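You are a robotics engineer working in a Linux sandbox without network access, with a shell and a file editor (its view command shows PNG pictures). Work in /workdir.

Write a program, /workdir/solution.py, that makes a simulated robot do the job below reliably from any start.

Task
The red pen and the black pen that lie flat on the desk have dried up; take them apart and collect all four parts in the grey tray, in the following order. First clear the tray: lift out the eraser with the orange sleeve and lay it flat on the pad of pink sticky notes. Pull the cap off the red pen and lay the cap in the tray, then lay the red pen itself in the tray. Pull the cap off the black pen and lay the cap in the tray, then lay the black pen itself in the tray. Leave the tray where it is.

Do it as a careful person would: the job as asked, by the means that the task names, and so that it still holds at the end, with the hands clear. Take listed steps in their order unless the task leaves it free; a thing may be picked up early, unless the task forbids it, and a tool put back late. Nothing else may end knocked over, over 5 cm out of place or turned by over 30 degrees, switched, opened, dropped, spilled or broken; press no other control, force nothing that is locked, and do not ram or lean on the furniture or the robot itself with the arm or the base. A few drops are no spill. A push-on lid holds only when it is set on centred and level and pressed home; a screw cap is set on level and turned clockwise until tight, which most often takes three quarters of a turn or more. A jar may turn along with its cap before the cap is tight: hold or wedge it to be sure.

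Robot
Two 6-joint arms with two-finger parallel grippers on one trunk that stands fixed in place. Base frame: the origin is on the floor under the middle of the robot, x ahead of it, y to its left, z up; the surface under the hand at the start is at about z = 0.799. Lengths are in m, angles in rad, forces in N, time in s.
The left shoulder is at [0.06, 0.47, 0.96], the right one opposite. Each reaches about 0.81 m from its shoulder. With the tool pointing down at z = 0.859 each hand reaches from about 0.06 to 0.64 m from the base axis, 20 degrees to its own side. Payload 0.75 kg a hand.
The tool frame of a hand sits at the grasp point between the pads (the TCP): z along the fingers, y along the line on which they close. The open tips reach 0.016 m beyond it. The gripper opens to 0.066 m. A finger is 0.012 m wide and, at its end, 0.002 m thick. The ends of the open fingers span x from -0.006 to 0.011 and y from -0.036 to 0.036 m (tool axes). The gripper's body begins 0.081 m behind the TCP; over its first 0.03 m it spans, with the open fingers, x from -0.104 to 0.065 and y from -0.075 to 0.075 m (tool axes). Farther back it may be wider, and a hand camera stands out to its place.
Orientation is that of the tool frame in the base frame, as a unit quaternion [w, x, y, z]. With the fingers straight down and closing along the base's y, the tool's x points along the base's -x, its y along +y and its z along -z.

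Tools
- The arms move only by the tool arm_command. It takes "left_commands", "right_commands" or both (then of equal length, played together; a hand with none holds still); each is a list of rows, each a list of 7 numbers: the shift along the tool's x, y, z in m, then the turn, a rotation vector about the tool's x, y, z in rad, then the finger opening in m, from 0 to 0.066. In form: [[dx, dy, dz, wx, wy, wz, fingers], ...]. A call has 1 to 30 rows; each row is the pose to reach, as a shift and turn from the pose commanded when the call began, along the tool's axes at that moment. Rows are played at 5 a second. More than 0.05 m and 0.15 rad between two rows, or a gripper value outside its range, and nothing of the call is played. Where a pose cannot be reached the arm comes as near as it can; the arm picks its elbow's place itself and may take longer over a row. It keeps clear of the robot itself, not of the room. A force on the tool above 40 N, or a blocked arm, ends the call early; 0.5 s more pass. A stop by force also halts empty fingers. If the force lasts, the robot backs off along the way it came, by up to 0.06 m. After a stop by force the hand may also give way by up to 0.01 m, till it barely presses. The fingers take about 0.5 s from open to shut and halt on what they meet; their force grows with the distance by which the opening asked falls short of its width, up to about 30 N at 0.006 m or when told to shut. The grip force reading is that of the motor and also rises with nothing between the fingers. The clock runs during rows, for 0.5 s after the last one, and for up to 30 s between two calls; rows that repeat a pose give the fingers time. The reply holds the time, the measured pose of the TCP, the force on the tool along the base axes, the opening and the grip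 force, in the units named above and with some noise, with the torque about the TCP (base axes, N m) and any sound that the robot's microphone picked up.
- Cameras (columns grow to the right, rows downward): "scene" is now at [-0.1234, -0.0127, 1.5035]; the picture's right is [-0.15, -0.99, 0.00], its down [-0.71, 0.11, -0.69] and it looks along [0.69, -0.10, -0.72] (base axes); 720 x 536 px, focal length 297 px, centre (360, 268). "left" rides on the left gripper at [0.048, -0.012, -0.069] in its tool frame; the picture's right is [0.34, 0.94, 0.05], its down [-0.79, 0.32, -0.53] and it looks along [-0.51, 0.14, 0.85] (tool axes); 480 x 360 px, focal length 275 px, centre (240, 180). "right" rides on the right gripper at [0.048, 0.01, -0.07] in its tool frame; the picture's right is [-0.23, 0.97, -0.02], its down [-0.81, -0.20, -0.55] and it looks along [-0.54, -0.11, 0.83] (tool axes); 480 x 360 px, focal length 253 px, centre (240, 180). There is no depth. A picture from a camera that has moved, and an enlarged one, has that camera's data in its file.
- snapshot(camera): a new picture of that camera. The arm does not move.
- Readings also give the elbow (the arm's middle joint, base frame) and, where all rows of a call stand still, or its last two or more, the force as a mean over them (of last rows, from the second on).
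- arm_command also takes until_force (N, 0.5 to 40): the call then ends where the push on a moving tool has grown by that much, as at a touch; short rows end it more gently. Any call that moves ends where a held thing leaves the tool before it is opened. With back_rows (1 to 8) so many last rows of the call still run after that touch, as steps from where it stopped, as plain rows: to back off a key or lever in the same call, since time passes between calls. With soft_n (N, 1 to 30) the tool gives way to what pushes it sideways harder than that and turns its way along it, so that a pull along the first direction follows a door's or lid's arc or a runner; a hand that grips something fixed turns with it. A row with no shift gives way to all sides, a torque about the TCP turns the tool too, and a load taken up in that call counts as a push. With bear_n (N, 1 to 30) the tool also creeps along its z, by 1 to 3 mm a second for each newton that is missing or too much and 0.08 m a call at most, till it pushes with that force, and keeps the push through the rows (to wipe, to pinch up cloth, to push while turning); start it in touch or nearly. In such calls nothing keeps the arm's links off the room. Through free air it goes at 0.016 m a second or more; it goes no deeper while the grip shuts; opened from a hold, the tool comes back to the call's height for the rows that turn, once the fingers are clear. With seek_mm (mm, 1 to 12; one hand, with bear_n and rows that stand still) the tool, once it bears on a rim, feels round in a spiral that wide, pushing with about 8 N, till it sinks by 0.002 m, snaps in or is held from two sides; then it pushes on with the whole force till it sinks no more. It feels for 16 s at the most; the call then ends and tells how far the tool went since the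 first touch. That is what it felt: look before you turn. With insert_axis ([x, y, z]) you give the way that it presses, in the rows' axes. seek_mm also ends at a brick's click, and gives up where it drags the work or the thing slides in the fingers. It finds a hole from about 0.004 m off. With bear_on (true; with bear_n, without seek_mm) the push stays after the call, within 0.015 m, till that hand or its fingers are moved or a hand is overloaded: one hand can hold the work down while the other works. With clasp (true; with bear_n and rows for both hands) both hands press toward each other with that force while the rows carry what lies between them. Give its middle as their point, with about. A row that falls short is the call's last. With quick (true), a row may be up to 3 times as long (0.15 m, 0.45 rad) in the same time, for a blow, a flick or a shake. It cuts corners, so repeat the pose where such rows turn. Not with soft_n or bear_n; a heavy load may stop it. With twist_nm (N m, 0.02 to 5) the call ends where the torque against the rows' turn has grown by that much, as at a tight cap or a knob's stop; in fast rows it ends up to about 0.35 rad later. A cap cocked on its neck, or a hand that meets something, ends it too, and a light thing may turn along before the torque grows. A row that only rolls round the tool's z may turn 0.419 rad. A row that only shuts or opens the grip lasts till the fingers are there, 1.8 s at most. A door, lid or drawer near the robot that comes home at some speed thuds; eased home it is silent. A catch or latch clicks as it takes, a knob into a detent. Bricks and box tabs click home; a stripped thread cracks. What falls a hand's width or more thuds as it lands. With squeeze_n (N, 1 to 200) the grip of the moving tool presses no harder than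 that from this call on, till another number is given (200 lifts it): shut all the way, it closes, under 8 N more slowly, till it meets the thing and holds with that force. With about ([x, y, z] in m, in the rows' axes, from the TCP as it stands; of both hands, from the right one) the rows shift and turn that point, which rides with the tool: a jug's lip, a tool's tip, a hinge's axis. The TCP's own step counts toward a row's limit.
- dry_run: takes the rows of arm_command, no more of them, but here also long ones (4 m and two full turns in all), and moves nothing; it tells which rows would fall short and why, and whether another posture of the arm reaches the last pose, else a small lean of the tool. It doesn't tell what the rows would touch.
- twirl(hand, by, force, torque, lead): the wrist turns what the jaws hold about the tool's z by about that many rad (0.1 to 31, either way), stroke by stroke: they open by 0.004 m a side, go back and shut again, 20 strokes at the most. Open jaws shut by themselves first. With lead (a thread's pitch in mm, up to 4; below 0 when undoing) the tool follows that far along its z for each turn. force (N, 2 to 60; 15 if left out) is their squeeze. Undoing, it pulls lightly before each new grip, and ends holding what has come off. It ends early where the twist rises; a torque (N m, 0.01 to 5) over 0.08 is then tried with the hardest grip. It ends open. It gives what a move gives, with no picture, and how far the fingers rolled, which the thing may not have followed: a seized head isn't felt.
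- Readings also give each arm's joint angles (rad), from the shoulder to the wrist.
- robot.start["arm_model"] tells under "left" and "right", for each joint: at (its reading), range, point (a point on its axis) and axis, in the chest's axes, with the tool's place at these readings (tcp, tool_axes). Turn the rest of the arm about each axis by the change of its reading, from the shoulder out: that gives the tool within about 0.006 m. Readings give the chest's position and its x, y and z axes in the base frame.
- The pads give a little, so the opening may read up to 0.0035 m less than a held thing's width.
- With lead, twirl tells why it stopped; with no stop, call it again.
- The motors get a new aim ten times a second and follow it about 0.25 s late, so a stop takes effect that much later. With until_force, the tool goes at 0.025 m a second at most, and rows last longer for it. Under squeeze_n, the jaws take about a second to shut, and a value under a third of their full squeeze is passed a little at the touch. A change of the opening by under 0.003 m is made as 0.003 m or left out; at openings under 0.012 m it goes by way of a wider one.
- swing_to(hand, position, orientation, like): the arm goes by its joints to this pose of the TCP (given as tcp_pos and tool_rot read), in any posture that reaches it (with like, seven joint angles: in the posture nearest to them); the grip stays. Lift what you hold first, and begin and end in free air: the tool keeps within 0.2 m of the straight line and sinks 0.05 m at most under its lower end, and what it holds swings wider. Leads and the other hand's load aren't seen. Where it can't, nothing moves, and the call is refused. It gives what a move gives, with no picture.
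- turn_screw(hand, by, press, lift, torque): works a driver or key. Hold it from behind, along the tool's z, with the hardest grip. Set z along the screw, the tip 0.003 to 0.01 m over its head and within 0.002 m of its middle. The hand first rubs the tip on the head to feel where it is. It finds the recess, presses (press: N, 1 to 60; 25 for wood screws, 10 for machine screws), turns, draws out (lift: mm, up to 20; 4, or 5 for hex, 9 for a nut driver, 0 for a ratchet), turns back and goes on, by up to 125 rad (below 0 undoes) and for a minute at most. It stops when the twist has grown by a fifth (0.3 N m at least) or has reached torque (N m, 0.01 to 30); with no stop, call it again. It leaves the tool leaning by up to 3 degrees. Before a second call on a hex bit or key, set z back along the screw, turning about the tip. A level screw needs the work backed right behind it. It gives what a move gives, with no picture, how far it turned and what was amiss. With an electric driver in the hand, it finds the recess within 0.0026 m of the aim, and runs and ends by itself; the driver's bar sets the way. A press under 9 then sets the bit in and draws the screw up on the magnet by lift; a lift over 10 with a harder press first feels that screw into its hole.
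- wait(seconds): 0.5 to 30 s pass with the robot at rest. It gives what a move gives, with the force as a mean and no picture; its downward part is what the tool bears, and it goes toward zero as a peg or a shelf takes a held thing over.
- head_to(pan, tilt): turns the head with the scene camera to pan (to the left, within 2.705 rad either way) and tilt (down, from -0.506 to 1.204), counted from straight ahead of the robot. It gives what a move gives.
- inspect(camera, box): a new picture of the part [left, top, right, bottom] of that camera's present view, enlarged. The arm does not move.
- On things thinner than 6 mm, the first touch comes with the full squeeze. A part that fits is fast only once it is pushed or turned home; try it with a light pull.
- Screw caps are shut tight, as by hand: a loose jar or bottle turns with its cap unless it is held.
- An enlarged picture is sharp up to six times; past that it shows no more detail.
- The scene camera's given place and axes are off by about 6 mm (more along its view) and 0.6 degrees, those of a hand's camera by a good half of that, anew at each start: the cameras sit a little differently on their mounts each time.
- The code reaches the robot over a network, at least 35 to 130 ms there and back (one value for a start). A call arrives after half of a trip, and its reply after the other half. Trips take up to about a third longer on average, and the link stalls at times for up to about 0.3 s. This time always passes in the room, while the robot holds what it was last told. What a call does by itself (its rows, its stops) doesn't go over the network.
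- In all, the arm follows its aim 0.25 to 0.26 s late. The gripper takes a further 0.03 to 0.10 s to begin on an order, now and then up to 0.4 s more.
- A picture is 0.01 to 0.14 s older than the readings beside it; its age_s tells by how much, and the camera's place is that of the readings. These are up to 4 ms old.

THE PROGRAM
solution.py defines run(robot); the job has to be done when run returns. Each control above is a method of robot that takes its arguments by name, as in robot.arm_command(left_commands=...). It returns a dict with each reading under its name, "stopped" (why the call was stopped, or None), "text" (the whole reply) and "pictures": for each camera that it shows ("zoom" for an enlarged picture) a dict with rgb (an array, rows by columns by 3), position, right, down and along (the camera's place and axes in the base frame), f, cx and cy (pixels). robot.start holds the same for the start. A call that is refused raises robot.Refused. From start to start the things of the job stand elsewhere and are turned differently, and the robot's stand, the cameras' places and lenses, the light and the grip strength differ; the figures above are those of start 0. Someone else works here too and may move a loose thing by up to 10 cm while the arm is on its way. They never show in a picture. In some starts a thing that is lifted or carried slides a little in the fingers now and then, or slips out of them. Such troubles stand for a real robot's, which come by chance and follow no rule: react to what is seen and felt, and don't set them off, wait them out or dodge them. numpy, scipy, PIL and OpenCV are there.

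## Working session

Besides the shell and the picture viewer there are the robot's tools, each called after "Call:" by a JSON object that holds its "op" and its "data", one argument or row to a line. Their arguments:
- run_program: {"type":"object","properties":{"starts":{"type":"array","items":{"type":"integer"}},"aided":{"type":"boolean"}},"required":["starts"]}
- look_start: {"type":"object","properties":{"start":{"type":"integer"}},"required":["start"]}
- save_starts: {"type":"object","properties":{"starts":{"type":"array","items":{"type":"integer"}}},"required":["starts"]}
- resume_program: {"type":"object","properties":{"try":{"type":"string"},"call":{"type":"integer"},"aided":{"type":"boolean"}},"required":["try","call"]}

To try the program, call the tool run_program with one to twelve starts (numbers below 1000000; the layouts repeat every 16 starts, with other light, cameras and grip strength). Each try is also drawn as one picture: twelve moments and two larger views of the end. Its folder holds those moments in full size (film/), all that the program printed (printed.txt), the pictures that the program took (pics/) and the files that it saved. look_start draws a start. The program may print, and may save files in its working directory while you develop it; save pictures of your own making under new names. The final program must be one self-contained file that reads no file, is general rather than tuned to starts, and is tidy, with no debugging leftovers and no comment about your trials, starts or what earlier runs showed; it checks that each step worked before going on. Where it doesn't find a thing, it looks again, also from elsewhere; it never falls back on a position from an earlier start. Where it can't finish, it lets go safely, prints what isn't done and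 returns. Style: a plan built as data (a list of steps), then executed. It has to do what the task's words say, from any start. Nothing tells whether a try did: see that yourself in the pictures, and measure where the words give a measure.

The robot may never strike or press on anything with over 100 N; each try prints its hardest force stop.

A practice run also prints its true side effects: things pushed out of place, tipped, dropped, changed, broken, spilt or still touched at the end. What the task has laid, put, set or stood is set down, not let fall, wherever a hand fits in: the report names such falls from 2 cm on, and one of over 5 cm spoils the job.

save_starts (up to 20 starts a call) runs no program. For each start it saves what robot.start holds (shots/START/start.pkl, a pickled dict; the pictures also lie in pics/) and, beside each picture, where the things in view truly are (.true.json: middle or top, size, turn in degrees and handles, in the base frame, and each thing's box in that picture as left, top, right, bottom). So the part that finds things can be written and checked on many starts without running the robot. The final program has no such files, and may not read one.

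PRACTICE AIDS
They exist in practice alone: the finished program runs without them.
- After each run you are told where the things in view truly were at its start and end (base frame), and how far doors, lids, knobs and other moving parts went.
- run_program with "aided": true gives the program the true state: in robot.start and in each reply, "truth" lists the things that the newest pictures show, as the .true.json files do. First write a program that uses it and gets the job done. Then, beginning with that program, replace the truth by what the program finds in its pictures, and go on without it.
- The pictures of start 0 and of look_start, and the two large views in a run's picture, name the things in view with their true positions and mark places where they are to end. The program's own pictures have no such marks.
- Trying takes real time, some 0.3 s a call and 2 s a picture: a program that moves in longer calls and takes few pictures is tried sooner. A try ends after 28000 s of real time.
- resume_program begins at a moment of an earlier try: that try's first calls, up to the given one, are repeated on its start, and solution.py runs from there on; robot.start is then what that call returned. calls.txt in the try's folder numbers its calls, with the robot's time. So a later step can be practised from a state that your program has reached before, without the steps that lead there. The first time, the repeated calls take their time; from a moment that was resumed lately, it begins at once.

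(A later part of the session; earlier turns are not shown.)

Call:
{"op": "run_program", "data": {
  "starts": [20480,31337,47114,58211,66004,73509,81926,99991,123458,250008,404043,777773]
}}

```text
start 20480: the program ran to its end; ended at 337 s after 295 calls; force stops 0; side effects: none; picture: runs/045_start20480/film.png
truly, at the start (base frame, m): eraser middle [0.633, -0.082, 0.809], turned -2.0 degrees; pink sticky notes middle [0.501, 0.082, 0.803], turned -146.0 degrees; red pen middle [0.464, -0.138, 0.804], turned -6.0 degrees; grey stamp tray middle [0.633, -0.082, 0.81], turned -2.0 degrees; grey stamp tray top [0.633, -0.082, 0.803], turned -2.0 degrees; black pen middle [0.419, -0.128, 0.804], turned -10.0 degrees; black pen cap middle [0.411, -0.18, 0.805], turned -10.0 degrees; red pen cap middle [0.459, -0.19, 0.805], turned -6.0 degrees; stamped sheet middle [0.603, -0.401, 0.799], its own corners [[0.513, -0.288, 0.801], [0.492, -0.499, 0.799], [0.696, -0.517, 0.802], [0.712, -0.303, 0.799]], 100% lying open; blank white sheet middle [0.624, 0.272, 0.799], its own corners [[0.551, 0.377, 0.802], [0.55, 0.168, 0.802], [0.698, 0.167, 0.799], [0.699, 0.377, 0.799]], 100% lying open
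truly, at the end (base frame, m): eraser middle [0.499, 0.082, 0.814], turned 64.0 degrees; pink sticky notes middle [0.501, 0.082, 0.803], turned -146.0 degrees; red pen middle [0.64, -0.085, 0.807], turned -22.0 degrees; grey stamp tray middle [0.634, -0.082, 0.81], turned -2.0 degrees; grey stamp tray top [0.634, -0.082, 0.803], turned -2.0 degrees; black pen middle [0.618, -0.08, 0.807], turned -21.0 degrees; violet ink pad lid middle [0.53, -0.592, 0.811], turned to -0.0 degrees (shut 0.0, open 178.0); violet ink pad middle [0.531, -0.593, 0.804], turned -69.0 degrees; stamped sheet middle [0.603, -0.401, 0.799], its own corners [[0.513, -0.288, 0.801], [0.492, -0.499, 0.799], [0.696, -0.517, 0.802], [0.712, -0.303, 0.799]], 100% lying open; yellow slip middle [0.612, 0.503, 0.799], its own corners [[0.57, 0.583, 0.802], [0.551, 0.436, 0.799], [0.655, 0.423, 0.802], [0.674, 0.57, 0.799]], 100% lying open; teal stamp middle [0.59, -0.681, 0.818], turned 120.0 degrees; pink stamp middle [0.66, -0.58, 0.818], turned -66.0 degrees; blank white sheet middle [0.624, 0.272, 0.799], its own corners [[0.551, 0.377, 0.802], [0.55, 0.168, 0.802], [0.698, 0.167, 0.799], [0.699, 0.377, 0.799]], 100% lying open
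truly, parts that move: violet ink pad lid turns from 0 (shut) to 178 (open) degrees: -0 at the start, -0 to -0 on the way, -0 at the end; red ink pad lid turns from 0 (shut) to 178 (open) degrees: -0 at the start, -0 to -0 on the way, -0 at the end
Done: the eraser lies on the pad and the four parts lie in the tray.

start 31337: the program ran to its end; ended at 351 s after 291 calls; force stops 0; side effects: none; picture: runs/045_start31337/film.png
truly, at the start (base frame, m): eraser middle [0.631, -0.096, 0.808], turned 3.0 degrees; pink sticky notes middle [0.518, -0.006, 0.804], turned 95.0 degrees; red pen middle [0.495, -0.163, 0.804], turned 8.0 degrees; grey stamp tray middle [0.631, -0.096, 0.809], turned 3.0 degrees; grey stamp tray top [0.631, -0.096, 0.802], turned 3.0 degrees; black pen middle [0.44, -0.156, 0.804], turned 22.0 degrees; red pen cap middle [0.503, -0.214, 0.805], turned 8.0 degrees; black pen cap middle [0.46, -0.204, 0.805], turned 22.0 degrees; stamped sheet middle [0.662, -0.406, 0.799], its own corners [[0.558, -0.306, 0.801], [0.566, -0.518, 0.798], [0.77, -0.508, 0.802], [0.757, -0.294, 0.798]], 100% lying open; violet ink pad lid middle [0.573, -0.612, 0.81], turned to -0.0 degrees (shut 0.0, open 178.0); violet ink pad middle [0.573, -0.613, 0.803], turned -77.0 degrees; blank white sheet middle [0.592, 0.264, 0.799], its own corners [[0.505, 0.358, 0.801], [0.532, 0.15, 0.802], [0.679, 0.169, 0.798], [0.652, 0.378, 0.798]], 100% lying open; cream stamp middle [0.741, -0.574, 0.817], turned 137.0 degrees; cream stamp cap middle [0.741, -0.574, 0.803], turned 137.0 degrees; pink stamp middle [0.715, -0.685, 0.817], turned -46.0 degrees
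truly, at the end (base frame, m): eraser middle [0.521, -0.004, 0.815], turned 50.0 degrees; pink sticky notes middle [0.518, -0.006, 0.804], turned 95.0 degrees; red pen middle [0.639, -0.1, 0.806], turned -21.0 degrees; grey stamp tray middle [0.631, -0.096, 0.809], turned 3.0 degrees; grey stamp tray top [0.631, -0.096, 0.802], turned 3.0 degrees; black pen middle [0.622, -0.1, 0.806], turned -21.0 degrees; yellow slip middle [0.549, 0.491, 0.799], its own corners [[0.496, 0.565, 0.801], [0.497, 0.417, 0.798], [0.602, 0.418, 0.802], [0.601, 0.566, 0.798]], 100% lying open; violet ink pad lid middle [0.573, -0.612, 0.81], turned to -0.0 degrees (shut 0.0, open 178.0); violet ink pad middle [0.573, -0.613, 0.803], turned -77.0 degrees; blank white sheet middle [0.592, 0.264, 0.799], its own corners [[0.505, 0.358, 0.801], [0.532, 0.15, 0.802], [0.679, 0.169, 0.798], [0.652, 0.378, 0.798]], 100% lying open
truly, parts that move: violet ink pad lid turns from 0 (shut) to 178 (open) degrees: -0 at the start, -0 to -0 on the way, -0 at the end; red ink pad lid turns from 0 (shut) to 178 (open) degrees: -0 at the start, -0 to -0 on the way, -0 at the end
Done: the eraser lies on the pad and the four parts lie in the tray.

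start 47114: the program ran to its end; ended at 328 s after 257 calls; force stops 0; side effects: none; picture: runs/045_start47114/film.png
truly, at the start (base frame, m): eraser middle [0.598, -0.031, 0.815], turned -6.0 degrees; pink sticky notes middle [0.304, 0.12, 0.81], turned -57.0 degrees; red pen middle [0.434, -0.093, 0.811], turned -2.0 degrees; grey stamp tray middle [0.598, -0.031, 0.816], turned -6.0 degrees; grey stamp tray top [0.598, -0.031, 0.809], turned -6.0 degrees; black pen middle [0.366, -0.102, 0.811], turned 7.0 degrees; black pen cap middle [0.374, -0.154, 0.812], turned 7.0 degrees; red pen cap middle [0.433, -0.145, 0.812], turned -2.0 degrees; stamped sheet middle [0.581, -0.364, 0.806], its own corners [[0.488, -0.253, 0.808], [0.474, -0.465, 0.805], [0.678, -0.477, 0.809], [0.687, -0.262, 0.805]], 100% lying open; blank white sheet middle [0.581, 0.31, 0.806], its own corners [[0.504, 0.413, 0.808], [0.51, 0.203, 0.809], [0.658, 0.207, 0.805], [0.652, 0.417, 0.805]], 100% lying open
truly, at the end (base frame, m): eraser middle [0.3, 0.125, 0.821], turned 88.0 degrees; pink sticky notes middle [0.304, 0.12, 0.81], turned -57.0 degrees; red pen middle [0.602, -0.028, 0.813], turned -25.0 degrees; grey stamp tray middle [0.599, -0.031, 0.816], turned -6.0 degrees; grey stamp tray top [0.599, -0.031, 0.809], turned -6.0 degrees; black pen middle [0.585, -0.027, 0.813], turned -26.0 degrees; violet ink pad lid middle [0.536, -0.596, 0.817], turned to -0.0 degrees (shut 0.0, open 178.0); violet ink pad middle [0.537, -0.596, 0.81], turned -61.0 degrees; yellow slip middle [0.562, 0.54, 0.806], its own corners [[0.517, 0.619, 0.808], [0.503, 0.472, 0.805], [0.607, 0.462, 0.809], [0.621, 0.609, 0.805]], 100% lying open; stamped sheet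 middle [0.581, -0.364, 0.806], its own corners [[0.488, -0.253, 0.808], [0.474, -0.465, 0.805], [0.678, -0.477, 0.809], [0.687, -0.262, 0.805]], 100% lying open; blank white sheet middle [0.581, 0.31, 0.806], its own corners [[0.504, 0.413, 0.808], [0.51, 0.203, 0.809], [0.658, 0.207, 0.805], [0.652, 0.417, 0.805]], 100% lying open; cream stamp middle [0.62, -0.561, 0.824], turned 59.0 degrees; cream stamp cap middle [0.62, -0.561, 0.81], turned 59.0 degrees
truly, parts that move: violet ink pad lid turns from 0 (shut) to 178 (open) degrees: -0 at the start, -0 to -0 on the way, -0 at the end; red ink pad lid turns from 0 (shut) to 178 (open) degrees: -0 at the start, -0 to -0 on the way, -0 at the end
Done: the eraser lies on the pad and the four parts lie in the tray.

start 58211: the program ran to its end; ended at 345 s after 297 calls; force stops 1, the hardest at 40 N; side effects: none; picture: runs/045_start58211/film.png
truly, at the start (base frame, m): eraser middle [0.586, 0.0, 0.811], turned -11.0 degrees; pink sticky notes middle [0.489, 0.169, 0.807], turned -178.0 degrees; red pen middle [0.446, -0.062, 0.807], turned 2.0 degrees; grey stamp tray middle [0.586, 0.0, 0.812], turned -11.0 degrees; grey stamp tray top [0.586, 0.0, 0.805], turned -11.0 degrees; black pen middle [0.377, -0.047, 0.807], turned -11.0 degrees; black pen cap middle [0.367, -0.098, 0.808], turned -11.0 degrees; red pen cap middle [0.449, -0.113, 0.808], turned 2.0 degrees; stamped sheet middle [0.578, -0.315, 0.802], its own corners [[0.483, -0.206, 0.804], [0.473, -0.419, 0.802], [0.677, -0.427, 0.805], [0.683, -0.212, 0.802]], 100% lying open; blank white sheet middle [0.567, 0.358, 0.802], its own corners [[0.489, 0.46, 0.804], [0.498, 0.25, 0.805], [0.645, 0.256, 0.802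], [0.636, 0.466, 0.802]], 100% lying open
truly, at the end (base frame, m): eraser middle [0.491, 0.171, 0.817], turned 47.0 degrees; pink sticky notes middle [0.489, 0.169, 0.807], turned -178.0 degrees; red pen middle [0.589, 0.002, 0.809], turned 12.0 degrees; grey stamp tray middle [0.582, -0.001, 0.812], turned -11.0 degrees; grey stamp tray top [0.582, -0.001, 0.805], turned -11.0 degrees; black pen middle [0.562, 0.008, 0.809], turned 8.0 degrees; violet ink pad lid middle [0.475, -0.528, 0.813], turned to -0.0 degrees (shut 0.0, open 178.0); violet ink pad middle [0.475, -0.529, 0.806], turned -55.0 degrees; yellow slip middle [0.544, 0.588, 0.802], its own corners [[0.498, 0.666, 0.804], [0.486, 0.519, 0.802], [0.59, 0.511, 0.805], [0.602, 0.658, 0.802]], 100% lying open; blank white sheet middle [0.567, 0.358, 0.802], its own corners [[0.489, 0.46, 0.804], [0.498, 0.25, 0.805], [0.645, 0.256, 0.802], [0.636, 0.466, 0.802]], 100% lying open; cream stamp middle [0.618, -0.469, 0.82], turned 117.0 degrees; cream stamp cap middle [0.618, -0.469, 0.807], turned 117.0 degrees; stamped sheet middle [0.578, -0.315, 0.802], its own corners [[0.483, -0.206, 0.804], [0.473, -0.419, 0.802], [0.677, -0.427, 0.805], [0.683, -0.212, 0.802]], 100% lying open; teal stamp middle [0.621, -0.609, 0.82], turned 32.0 degrees; teal stamp cap middle [0.621, -0.609, 0.807], turned 32.0 degrees; pink stamp middle [0.688, -0.554, 0.82], turned -16.0 degrees
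truly, parts that move: violet ink pad lid turns from 0 (shut) to 178 (open) degrees: -0 at the start, -0 to -0 on the way, -0 at the end; red ink pad lid turns from 0 (shut) to 178 (open) degrees: -0 at the start, -0 to -0 on the way, -0 at the end
Done: the eraser lies on the pad and the four parts lie in the tray.

start 66004: the program ran to its end; ended at 534 s after 439 calls; force stops 0; side effects: none; picture: runs/045_start66004/film.png
truly, at the start (base frame, m): eraser middle [0.625, -0.109, 0.801], turned -5.0 degrees; pink sticky notes middle [0.478, 0.089, 0.796], turned 19.0 degrees; red pen middle [0.488, -0.165, 0.796], turned -8.0 degrees; grey stamp tray middle [0.625, -0.109, 0.802], turned -5.0 degrees; grey stamp tray top [0.625, -0.109, 0.795], turned -5.0 degrees; black pen middle [0.417, -0.162, 0.796], turned -4.0 degrees; black pen cap middle [0.414, -0.214, 0.798], turned -4.0 degrees; red pen cap middle [0.481, -0.217, 0.798], turned -8.0 degrees; blank white sheet middle [0.637, 0.231, 0.791], its own corners [[0.568, 0.339, 0.794], [0.559, 0.129, 0.795], [0.707, 0.123, 0.791], [0.716, 0.333, 0.791]], 100% lying open; stamped sheet middle [0.593, -0.441, 0.791], its own corners [[0.507, -0.325, 0.793], [0.479, -0.535, 0.791], [0.682, -0.56, 0.795], [0.705, -0.347, 0.791]], 100% lying open
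truly, at the end (base frame, m): eraser middle [0.476, 0.088, 0.808], turned 64.0 degrees; pink sticky notes middle [0.478, 0.089, 0.796], turned 19.0 degrees; red pen middle [0.632, -0.108, 0.799], turned -23.0 degrees; grey stamp tray middle [0.623, -0.108, 0.802], turned -5.0 degrees; grey stamp tray top [0.623, -0.108, 0.795], turned -5.0 degrees; black pen middle [0.608, -0.108, 0.799], turned -24.0 degrees; violet ink pad lid middle [0.509, -0.652, 0.803], turned to -0.0 degrees (shut 0.0, open 178.0); violet ink pad middle [0.509, -0.653, 0.796], turned -58.0 degrees; stamped sheet middle [0.593, -0.441, 0.791], its own corners [[0.507, -0.325, 0.793], [0.479, -0.535, 0.791], [0.682, -0.56, 0.795], [0.705, -0.347, 0.791]], 100% lying open; yellow slip middle [0.634, 0.462, 0.791], its own corners [[0.594, 0.544, 0.794], [0.57, 0.398, 0.791], [0.674, 0.381, 0.795], [0.698, 0.527, 0.791]], 100% lying open; cream stamp middle [0.609, -0.614, 0.81], turned 146.0 degrees; cream stamp cap middle [0.609, -0.614, 0.796], turned 146.0 degrees
truly, parts that move: violet ink pad lid turns from 0 (shut) to 178 (open) degrees: -0 at the start, -0 to -0 on the way, -0 at the end; red ink pad lid turns from 0 (shut) to 178 (open) degrees: -0 at the start, -0 to -0 on the way, -0 at the end
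Trying to pull the cap off the black pen: the cap did not come off
Done: the eraser lies on the pad and the four parts lie in the tray.

start 73509: the program ran to its end; ended at 336 s after 295 calls; force stops 0; side effects: none; picture: runs/045_start73509/film.png
truly, at the start (base frame, m): eraser middle [0.616, -0.083, 0.808], turned 8.0 degrees; pink sticky notes middle [0.381, 0.205, 0.803], turned -92.0 degrees; red pen middle [0.479, -0.135, 0.804], turned 4.0 degrees; grey stamp tray middle [0.616, -0.083, 0.809], turned 8.0 degrees; grey stamp tray top [0.616, -0.083, 0.802], turned 8.0 degrees; black pen middle [0.409, -0.142, 0.804], turned 8.0 degrees; black pen cap middle [0.417, -0.194, 0.805], turned 8.0 degrees; red pen cap middle [0.483, -0.187, 0.805], turned 4.0 degrees; blank white sheet middle [0.613, 0.279, 0.799], its own corners [[0.537, 0.383, 0.801], [0.541, 0.173, 0.802], [0.689, 0.176, 0.799], [0.685, 0.386, 0.799]], 100% lying open; stamped sheet middle [0.608, -0.394, 0.799], its own corners [[0.516, -0.283, 0.801], [0.5, -0.495, 0.799], [0.704, -0.508, 0.802], [0.715, -0.293, 0.799]], 100% lying open; red ink pad lid middle [0.743, 0.313, 0.81], turned to -0.0 degrees (shut 0.0, open 178.0); red ink pad middle [0.744, 0.312, 0.803], turned -94.0 degrees; cream stamp middle [0.621, -0.561, 0.817], turned 119.0 degrees
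truly, at the end (base frame, m): eraser middle [0.384, 0.207, 0.814], turned 59.0 degrees; pink sticky notes middle [0.381, 0.205, 0.803], turned -92.0 degrees; red pen middle [0.622, -0.081, 0.806], turned -11.0 degrees; grey stamp tray middle [0.613, -0.082, 0.809], turned 8.0 degrees; grey stamp tray top [0.613, -0.082, 0.802], turned 8.0 degrees; black pen middle [0.605, -0.084, 0.806], turned -11.0 degrees; yellow slip middle [0.596, 0.51, 0.799], its own corners [[0.551, 0.589, 0.801], [0.536, 0.442, 0.799], [0.64, 0.431, 0.802], [0.656, 0.578, 0.799]], 100% lying open; violet ink pad lid middle [0.569, -0.64, 0.81], turned to -0.0 degrees (shut 0.0, open 178.0); violet ink pad middle [0.57, -0.641, 0.803], turned -55.0 degrees; stamped sheet middle [0.608, -0.394, 0.799], its own corners [[0.516, -0.283, 0.801], [0.5, -0.495, 0.799], [0.704, -0.508, 0.802], [0.715, -0.293, 0.799]], 100% lying open; cream stamp middle [0.621, -0.561, 0.817], turned 119.0 degrees; cream stamp cap middle [0.621, -0.561, 0.804], turned 119.0 degrees; blank white sheet middle [0.613, 0.279, 0.799], its own corners [[0.537, 0.383, 0.801], [0.541, 0.173, 0.802], [0.689, 0.176, 0.799], [0.685, 0.386, 0.799]], 100% lying open
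truly, parts that move: red ink pad lid turns from 0 (shut) to 178 (open) degrees: -0 at the start, -0 to -0 on the way, -0 at the end; violet ink pad lid turns from 0 (shut) to 178 (open) degrees: -0 at the start, -0 to -0 on the way, -0 at the end
Done: the eraser lies on the pad and the four parts lie in the tray.

start 81926: the program ran to its end; ended at 372 s after 324 calls; force stops 0; side effects: none; picture: runs/045_start81926/film.png
truly, at the start (base frame, m): eraser middle [0.605, -0.11, 0.807], turned 3.0 degrees; pink sticky notes middle [0.437, 0.029, 0.802], turned -33.0 degrees; red pen middle [0.473, -0.147, 0.802], turned -17.0 degrees; grey stamp tray middle [0.605, -0.11, 0.808], turned 3.0 degrees; grey stamp tray top [0.605, -0.11, 0.801], turned 3.0 degrees; black pen middle [0.408, -0.147, 0.802], turned -11.0 degrees; black pen cap middle [0.398, -0.198, 0.803], turned -11.0 degrees; red pen cap middle [0.458, -0.197, 0.803], turned -17.0 degrees; blank white sheet middle [0.613, 0.251, 0.797], its own corners [[0.54, 0.356, 0.8], [0.539, 0.147, 0.8], [0.687, 0.146, 0.797], [0.688, 0.356, 0.797]], 100% lying open; stamped sheet middle [0.594, -0.422, 0.797], its own corners [[0.504, -0.309, 0.799], [0.484, -0.521, 0.797], [0.688, -0.538, 0.8], [0.703, -0.323, 0.797]], 100% lying open
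truly, at the end (base frame, m): eraser middle [0.438, 0.032, 0.813], turned 12.0 degrees; pink sticky notes middle [0.437, 0.029, 0.802], turned -33.0 degrees; red pen middle [0.615, -0.114, 0.805], turned -16.0 degrees; grey stamp tray middle [0.607, -0.11, 0.808], turned 3.0 degrees; grey stamp tray top [0.607, -0.11, 0.801], turned 3.0 degrees; black pen middle [0.594, -0.115, 0.805], turned -16.0 degrees; violet ink pad lid middle [0.516, -0.65, 0.809], turned to -0.0 degrees (shut 0.0, open 178.0); violet ink pad middle [0.516, -0.651, 0.802], turned -115.0 degrees; stamped sheet middle [0.594, -0.422, 0.797], its own corners [[0.504, -0.309, 0.799], [0.484, -0.521, 0.797], [0.688, -0.538, 0.8], [0.703, -0.323, 0.797]], 100% lying open; yellow slip middle [0.601, 0.482, 0.797], its own corners [[0.558, 0.562, 0.8], [0.54, 0.415, 0.797], [0.644, 0.403, 0.8], [0.662, 0.549, 0.797]], 100% lying open; cream stamp middle [0.621, -0.612, 0.816], turned 88.0 degrees; cream stamp cap middle [0.621, -0.612, 0.802], turned 88.0 degrees; blank white sheet middle [0.613, 0.251, 0.797], its own corners [[0.54, 0.356, 0.8], [0.539, 0.147, 0.8], [0.687, 0.146, 0.797], [0.688, 0.356, 0.797]], 100% lying open
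truly, parts that move: violet ink pad lid turns from 0 (shut) to 178 (open) degrees: -0 at the start, -0 to -0 on the way, -0 at the end; red ink pad lid turns from 0 (shut) to 178 (open) degrees: -0 at the start, -0 to -0 on the way, -0 at the end
Done: the eraser lies on the pad and the four parts lie in the tray.

start 99991: the program ran to its end; ended at 298 s after 254 calls; force stops 0; side effects: none; picture: runs/045_start99991/film.png
truly, at the start (base frame, m): eraser middle [0.561, -0.009, 0.8], turned -19.0 degrees; pink sticky notes middle [0.416, 0.202, 0.795], turned -33.0 degrees; red pen middle [0.43, -0.084, 0.796], turned 8.0 degrees; grey stamp tray middle [0.561, -0.009, 0.801], turned -19.0 degrees; grey stamp tray top [0.561, -0.009, 0.794], turned -19.0 degrees; black pen middle [0.368, -0.082, 0.796], turned 11.0 degrees; black pen cap middle [0.379, -0.133, 0.797], turned 11.0 degrees; red pen cap middle [0.438, -0.135, 0.797], turned 8.0 degrees; stamped sheet middle [0.568, -0.333, 0.79], its own corners [[0.474, -0.224, 0.793], [0.462, -0.436, 0.79], [0.666, -0.445, 0.794], [0.674, -0.231, 0.79]], 100% lying open; blank white sheet middle [0.562, 0.34, 0.79], its own corners [[0.485, 0.442, 0.793], [0.492, 0.233, 0.794], [0.64, 0.238, 0.79], [0.632, 0.448, 0.79]], 100% lying open
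truly, at the end (base frame, m): eraser middle [0.421, 0.203, 0.806], turned 11.0 degrees; pink sticky notes middle [0.416, 0.202, 0.795], turned -33.0 degrees; red pen middle [0.563, -0.013, 0.798], turned 0.0 degrees; grey stamp tray middle [0.564, -0.01, 0.801], turned -19.0 degrees; grey stamp tray top [0.564, -0.01, 0.794], turned -19.0 degrees; black pen middle [0.546, -0.009, 0.798], turned 0.0 degrees; violet ink pad lid middle [0.472, -0.525, 0.802], turned to -0.0 degrees (shut 0.0, open 178.0); violet ink pad middle [0.473, -0.526, 0.795], turned -60.0 degrees; yellow slip middle [0.541, 0.571, 0.79], its own corners [[0.495, 0.649, 0.793], [0.483, 0.501, 0.79], [0.587, 0.492, 0.794], [0.6, 0.64, 0.79]], 100% lying open; blank white sheet middle [0.562, 0.34, 0.79], its own corners [[0.485, 0.442, 0.793], [0.492, 0.233, 0.794], [0.64, 0.238, 0.79], [0.632, 0.448, 0.79]], 100% lying open; stamped sheet middle [0.568, -0.333, 0.79], its own corners [[0.474, -0.224, 0.793], [0.462, -0.436, 0.79], [0.666, -0.445, 0.794], [0.674, -0.231, 0.79]], 100% lying open; pink stamp middle [0.605, -0.585, 0.809], turned -69.0 degrees; pink stamp cap middle [0.605, -0.585, 0.795], turned -69.0 degrees; cream stamp middle [0.627, -0.532, 0.809], turned 144.0 degrees; cream stamp cap middle [0.627, -0.532, 0.795], turned 144.0 degrees; teal stamp middle [0.655, -0.625, 0.809], turned 44.0 degrees
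truly, parts that move: violet ink pad lid turns from 0 (shut) to 178 (open) degrees: -0 at the start, -0 to -0 on the way, -0 at the end; red ink pad lid turns from 0 (shut) to 178 (open) degrees: -0 at the start, -0 to -0 on the way, -0 at the end
Done: the eraser lies on the pad and the four parts lie in the tray.

start 123458: the program ran to its end; ended at 358 s after 298 calls; force stops 0; side effects: none; picture: runs/045_start123458/film.png
truly, at the start (base frame, m): eraser middle [0.608, -0.045, 0.818], turned -19.0 degrees; pink sticky notes middle [0.434, 0.116, 0.813], turned -80.0 degrees; red pen middle [0.484, -0.108, 0.814], turned -12.0 degrees; grey stamp tray middle [0.608, -0.045, 0.819], turned -19.0 degrees; grey stamp tray top [0.608, -0.045, 0.812], turned -19.0 degrees; black pen middle [0.413, -0.099, 0.814], turned -9.0 degrees; black pen cap middle [0.405, -0.15, 0.815], turned -9.0 degrees; red pen cap middle [0.473, -0.159, 0.815], turned -12.0 degrees; stamped sheet middle [0.611, -0.363, 0.809], its own corners [[0.518, -0.254, 0.811], [0.505, -0.466, 0.809], [0.709, -0.476, 0.812], [0.717, -0.261, 0.809]], 100% lying open; blank white sheet middle [0.606, 0.31, 0.809], its own corners [[0.529, 0.413, 0.811], [0.536, 0.203, 0.812], [0.684, 0.208, 0.809], [0.676, 0.418, 0.809]], 100% lying open
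truly, at the end (base frame, m): eraser middle [0.434, 0.12, 0.824], turned 72.0 degrees; pink sticky notes middle [0.434, 0.116, 0.813], turned -80.0 degrees; red pen middle [0.616, -0.05, 0.816], turned -37.0 degrees; grey stamp tray middle [0.609, -0.048, 0.819], turned -19.0 degrees; grey stamp tray top [0.609, -0.048, 0.812], turned -19.0 degrees; black pen middle [0.596, -0.044, 0.816], turned -37.0 degrees; yellow slip middle [0.585, 0.541, 0.809], its own corners [[0.539, 0.619, 0.811], [0.526, 0.471, 0.809], [0.631, 0.462, 0.812], [0.644, 0.61, 0.809]], 100% lying open; violet ink pad lid middle [0.57, -0.621, 0.82], turned to -0.0 degrees (shut 0.0, open 178.0); violet ink pad middle [0.571, -0.621, 0.813], turned -63.0 degrees; stamped sheet middle [0.611, -0.363, 0.809], its own corners [[0.518, -0.254, 0.811], [0.505, -0.466, 0.809], [0.709, -0.476, 0.812], [0.717, -0.261, 0.809]], 100% lying open; blank white sheet middle [0.606, 0.31, 0.809], its own corners [[0.529, 0.413, 0.811], [0.536, 0.203, 0.812], [0.684, 0.208, 0.809], [0.676, 0.418, 0.809]], 100% lying open
truly, parts that move: violet ink pad lid turns from 0 (shut) to 178 (open) degrees: -0 at the start, -0 to -0 on the way, -0 at the end; red ink pad lid turns from 0 (shut) to 178 (open) degrees: -0 at the start, -0 to -0 on the way, -0 at the end
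Done: the eraser lies on the pad and the four parts lie in the tray.

start 250008: the program ran to its end; ended at 390 s after 337 calls; force stops 0; side effects: none; picture: runs/045_start250008/film.png
truly, at the start (base frame, m): eraser middle [0.639, 0.077, 0.819], turned -8.0 degrees; pink sticky notes middle [0.401, 0.309, 0.814], turned -117.0 degrees; red pen middle [0.477, 0.008, 0.815], turned 5.0 degrees; grey stamp tray middle [0.639, 0.077, 0.82], turned -8.0 degrees; grey stamp tray top [0.639, 0.077, 0.813], turned -8.0 degrees; black pen middle [0.419, 0.04, 0.815], turned -14.0 degrees; black pen cap middle [0.407, -0.011, 0.816], turned -14.0 degrees; red pen cap middle [0.482, -0.044, 0.816], turned 5.0 degrees; blank white sheet middle [0.653, 0.421, 0.81], its own corners [[0.586, 0.53, 0.812], [0.573, 0.321, 0.813], [0.72, 0.311, 0.81], [0.733, 0.521, 0.81]], 100% lying open; stamped sheet middle [0.593, -0.25, 0.81], its own corners [[0.51, -0.132, 0.812], [0.477, -0.342, 0.81], [0.68, -0.371, 0.813], [0.708, -0.158, 0.81]], 100% lying open
truly, at the end (base frame, m): eraser middle [0.405, 0.311, 0.825], turned 18.0 degrees; pink sticky notes middle [0.401, 0.309, 0.814], turned -117.0 degrees; red pen middle [0.644, 0.079, 0.817], turned 17.0 degrees; grey stamp tray middle [0.637, 0.075, 0.82], turned -8.0 degrees; grey stamp tray top [0.637, 0.075, 0.813], turned -8.0 degrees; black pen middle [0.63, 0.082, 0.817], turned 16.0 degrees; violet ink pad lid middle [0.49, -0.444, 0.821], turned to -0.0 degrees (shut 0.0, open 178.0); violet ink pad middle [0.49, -0.445, 0.814], turned -118.0 degrees; cream stamp middle [0.578, -0.448, 0.828], turned 77.0 degrees; teal stamp middle [0.591, -0.519, 0.828], turned 42.0 degrees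; blank white sheet middle [0.653, 0.421, 0.81], its own corners [[0.586, 0.53, 0.812], [0.573, 0.321, 0.813], [0.72, 0.311, 0.81], [0.733, 0.521, 0.81]], 100% lying open; stamped sheet middle [0.593, -0.25, 0.81], its own corners [[0.51, -0.132, 0.812], [0.477, -0.342, 0.81], [0.68, -0.371, 0.813], [0.708, -0.158, 0.81]], 100% lying open
truly, parts that move: violet ink pad lid turns from 0 (shut) to 178 (open) degrees: -0 at the start, -0 to -0 on the way, -0 at the end; red ink pad lid turns from 0 (shut) to 178 (open) degrees: -0 at the start, -0 to -0 on the way, -0 at the end
Done: the eraser lies on the pad and the four parts lie in the tray.

start 404043: the program ran to its end; ended at 329 s after 260 calls; force stops 0; side effects: none; picture: runs/045_start404043/film.png
truly, at the start (base frame, m): eraser middle [0.568, 0.003, 0.805], turned 17.0 degrees; pink sticky notes middle [0.425, 0.15, 0.8], turned -180.0 degrees; red pen middle [0.443, -0.079, 0.8], turned 5.0 degrees; grey stamp tray middle [0.568, 0.003, 0.806], turned 17.0 degrees; grey stamp tray top [0.568, 0.003, 0.799], turned 17.0 degrees; black pen middle [0.373, -0.063, 0.8], turned -13.0 degrees; black pen cap middle [0.362, -0.114, 0.802], turned -13.0 degrees; blank white sheet middle [0.551, 0.35, 0.795], its own corners [[0.468, 0.448, 0.798], [0.486, 0.239, 0.799], [0.633, 0.251, 0.795], [0.616, 0.461, 0.795]], 100% lying open; red pen cap middle [0.448, -0.13, 0.802], turned 5.0 degrees; red ink pad lid middle [0.69, 0.372, 0.807], turned to -0.0 degrees (shut 0.0, open 178.0); red ink pad middle [0.691, 0.371, 0.8], turned -56.0 degrees
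truly, at the end (base frame, m): eraser middle [0.427, 0.145, 0.811], turned 45.0 degrees; pink sticky notes middle [0.425, 0.15, 0.8], turned -180.0 degrees; red pen middle [0.579, 0.005, 0.803], turned -8.0 degrees; grey stamp tray middle [0.571, 0.004, 0.806], turned 17.0 degrees; grey stamp tray top [0.571, 0.004, 0.799], turned 17.0 degrees; black pen middle [0.564, -0.003, 0.803], turned -8.0 degrees; violet ink pad lid middle [0.537, -0.494, 0.807], turned to -0.0 degrees (shut 0.0, open 178.0); violet ink pad middle [0.538, -0.494, 0.8], turned -42.0 degrees; yellow slip middle [0.519, 0.579, 0.795], its own corners [[0.469, 0.655, 0.798], [0.463, 0.507, 0.795], [0.568, 0.503, 0.799], [0.574, 0.651, 0.795]], 100% lying open; blank white sheet middle [0.551, 0.35, 0.795], its own corners [[0.468, 0.448, 0.798], [0.486, 0.239, 0.799], [0.633, 0.251, 0.795], [0.616, 0.461, 0.795]], 100% lying open; stamped sheet middle [0.589, -0.323, 0.795], its own corners [[0.49, -0.218, 0.797], [0.488, -0.43, 0.795], [0.693, -0.43, 0.799], [0.69, -0.215, 0.795]], 100% lying open; teal stamp middle [0.638, -0.54, 0.814], turned 116.0 degrees; teal stamp cap middle [0.638, -0.54, 0.8], turned 116.0 degrees; cream stamp middle [0.667, -0.483, 0.814], turned 85.0 degrees; cream stamp cap middle [0.667, -0.483, 0.8], turned 85.0 degrees
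truly, parts that move: red ink pad lid turns from 0 (shut) to 178 (open) degrees: -0 at the start, -0 to -0 on the way, -0 at the end; violet ink pad lid turns from 0 (shut) to 178 (open) degrees: -0 at the start, -0 to -0 on the way, -0 at the end
Done: the eraser lies on the pad and the four parts lie in the tray.

start 777773: the program ran to its end; ended at 374 s after 309 calls; force stops 0; side effects: none; picture: runs/045_start777773/film.png
truly, at the start (base frame, m): eraser middle [0.592, -0.062, 0.802], turned -2.0 degrees; pink sticky notes middle [0.346, 0.123, 0.798], turned 169.0 degrees; red pen middle [0.463, -0.113, 0.798], turned -16.0 degrees; grey stamp tray middle [0.592, -0.062, 0.804], turned -2.0 degrees; grey stamp tray top [0.592, -0.062, 0.797], turned -2.0 degrees; black pen middle [0.389, -0.095, 0.798], turned -13.0 degrees; black pen cap middle [0.378, -0.146, 0.799], turned -13.0 degrees; red pen cap middle [0.45, -0.163, 0.799], turned -16.0 degrees; blank white sheet middle [0.603, 0.293, 0.793], its own corners [[0.531, 0.399, 0.796], [0.527, 0.19, 0.797], [0.675, 0.187, 0.793], [0.679, 0.397, 0.793]], 100% lying open; stamped sheet middle [0.574, -0.38, 0.793], its own corners [[0.486, -0.265, 0.795], [0.463, -0.477, 0.793], [0.666, -0.497, 0.796], [0.685, -0.283, 0.793]], 100% lying open
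truly, at the end (base frame, m): eraser middle [0.351, 0.126, 0.809], turned 33.0 degrees; pink sticky notes middle [0.346, 0.123, 0.798], turned 169.0 degrees; red pen middle [0.599, -0.062, 0.801], turned -22.0 degrees; grey stamp tray middle [0.592, -0.062, 0.804], turned -2.0 degrees; grey stamp tray top [0.592, -0.062, 0.797], turned -2.0 degrees; black pen middle [0.578, -0.062, 0.801], turned -19.0 degrees; violet ink pad lid middle [0.487, -0.556, 0.805], turned to -0.0 degrees (shut 0.0, open 178.0); violet ink pad middle [0.488, -0.557, 0.798], turned -96.0 degrees; stamped sheet middle [0.574, -0.38, 0.793], its own corners [[0.486, -0.265, 0.795], [0.463, -0.477, 0.793], [0.666, -0.497, 0.796], [0.685, -0.283, 0.793]], 100% lying open; cream stamp middle [0.593, -0.553, 0.812], turned 50.0 degrees; cream stamp cap middle [0.593, -0.553, 0.798], turned 50.0 degrees; yellow slip middle [0.594, 0.524, 0.793], its own corners [[0.552, 0.605, 0.796], [0.532, 0.458, 0.793], [0.636, 0.444, 0.796], [0.656, 0.591, 0.793]], 100% lying open; teal stamp middle [0.595, -0.605, 0.812], turned 62.0 degrees; teal stamp cap middle [0.595, -0.605, 0.798], turned 62.0 degrees; blank white sheet middle [0.603, 0.293, 0.793], its own corners [[0.531, 0.399, 0.796], [0.527, 0.19, 0.797], [0.675, 0.187, 0.793], [0.679, 0.397, 0.793]], 100% lying open
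truly, parts that move: violet ink pad lid turns from 0 (shut) to 178 (open) degrees: -0 at the start, -0 to -0 on the way, -0 at the end; red ink pad lid turns from 0 (shut) to 178 (open) degrees: -0 at the start, -0 to -0 on the way, -0 at the end
Trying to lay the eraser on the pad: the eraser does not show where it was
Done: the eraser lies on the pad and the four parts lie in the tray.
```

```bash
cd /workdir && python3 dev/ends2.py 045 && cmp solution.py dev/final_v7.py && echo same && ls runs/045_start58211 && grep -n -i "stopped\|limit" runs/045_start58211/calls.txt | cut -c1-250 | head
```

```text
same
calls.txt
film
film.png
pics
printed.txt
solution.py
```

View /workdir/pics/ends.png

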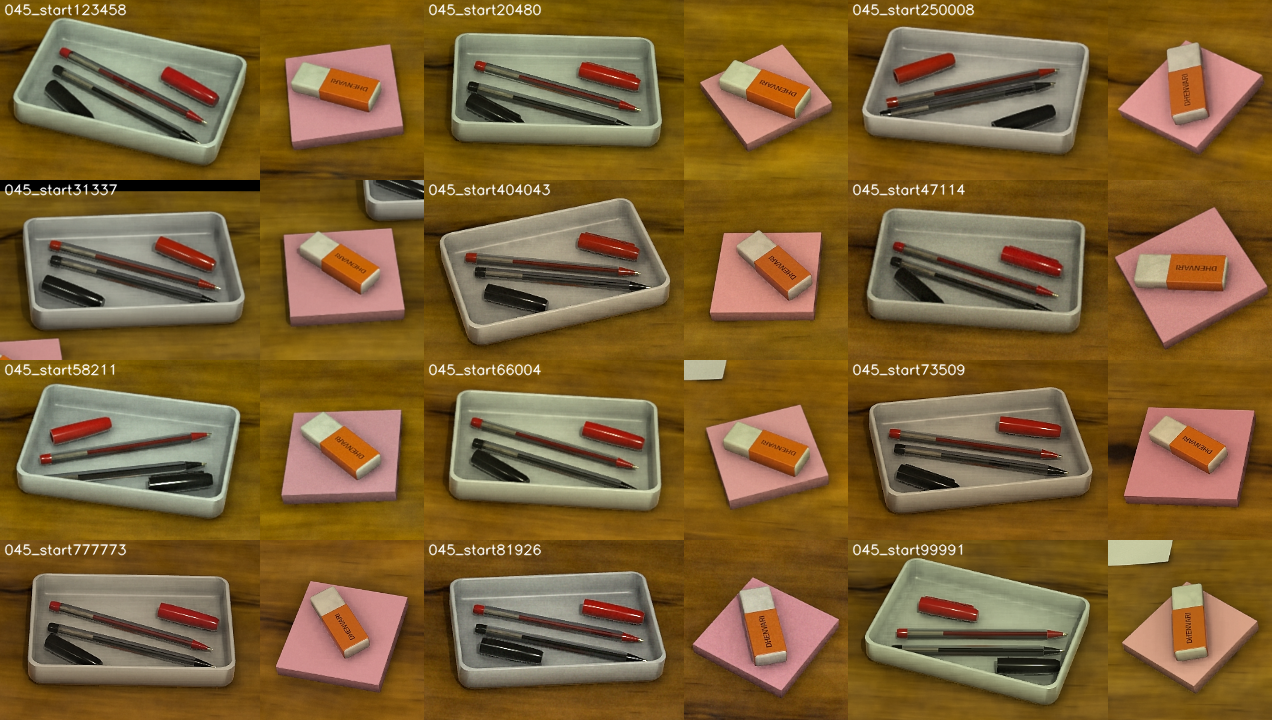

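View /workdir/runs/045_start58211/film.png

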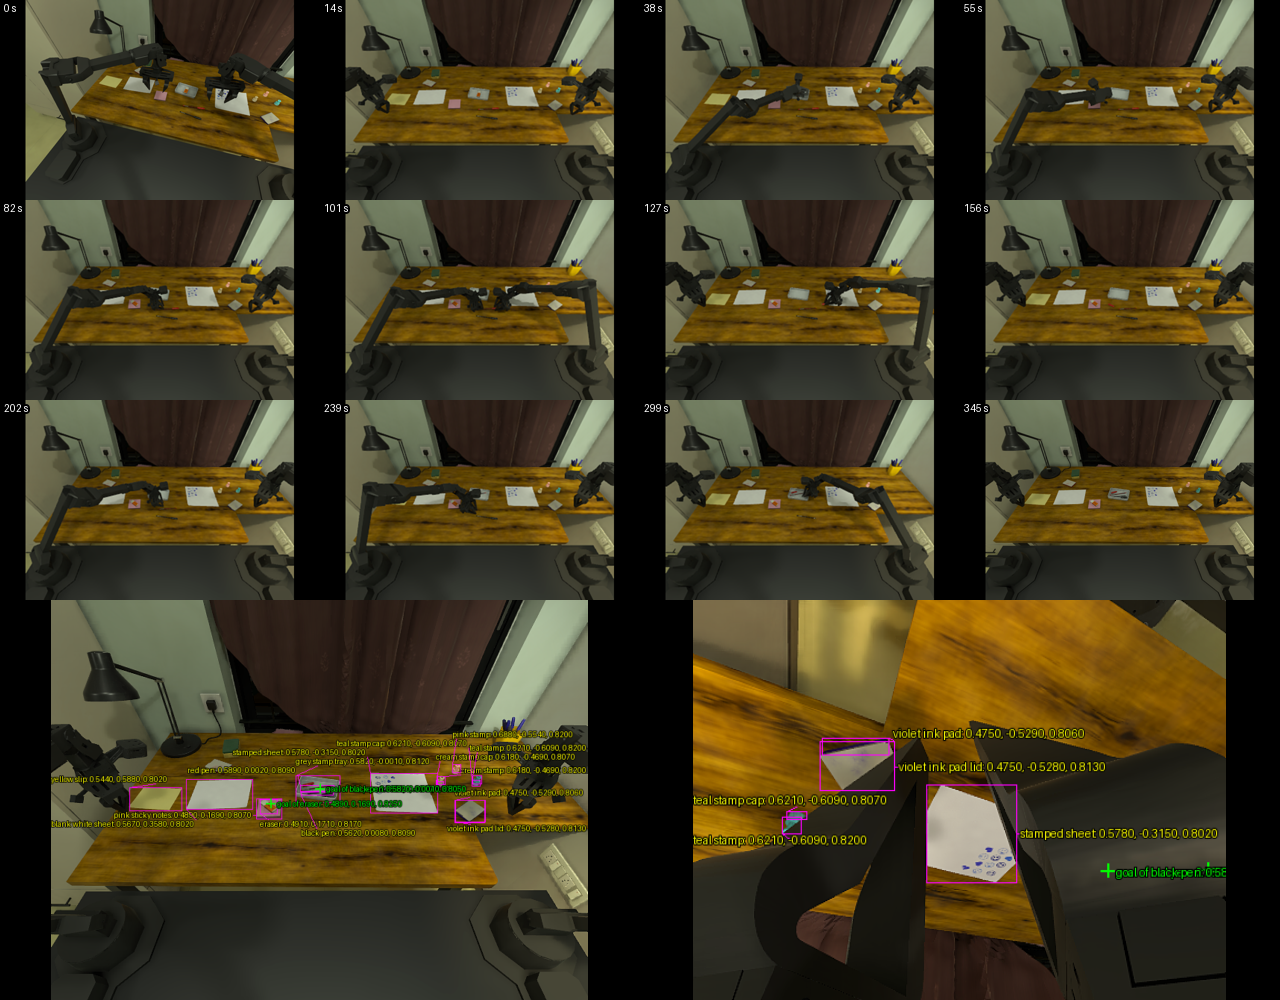

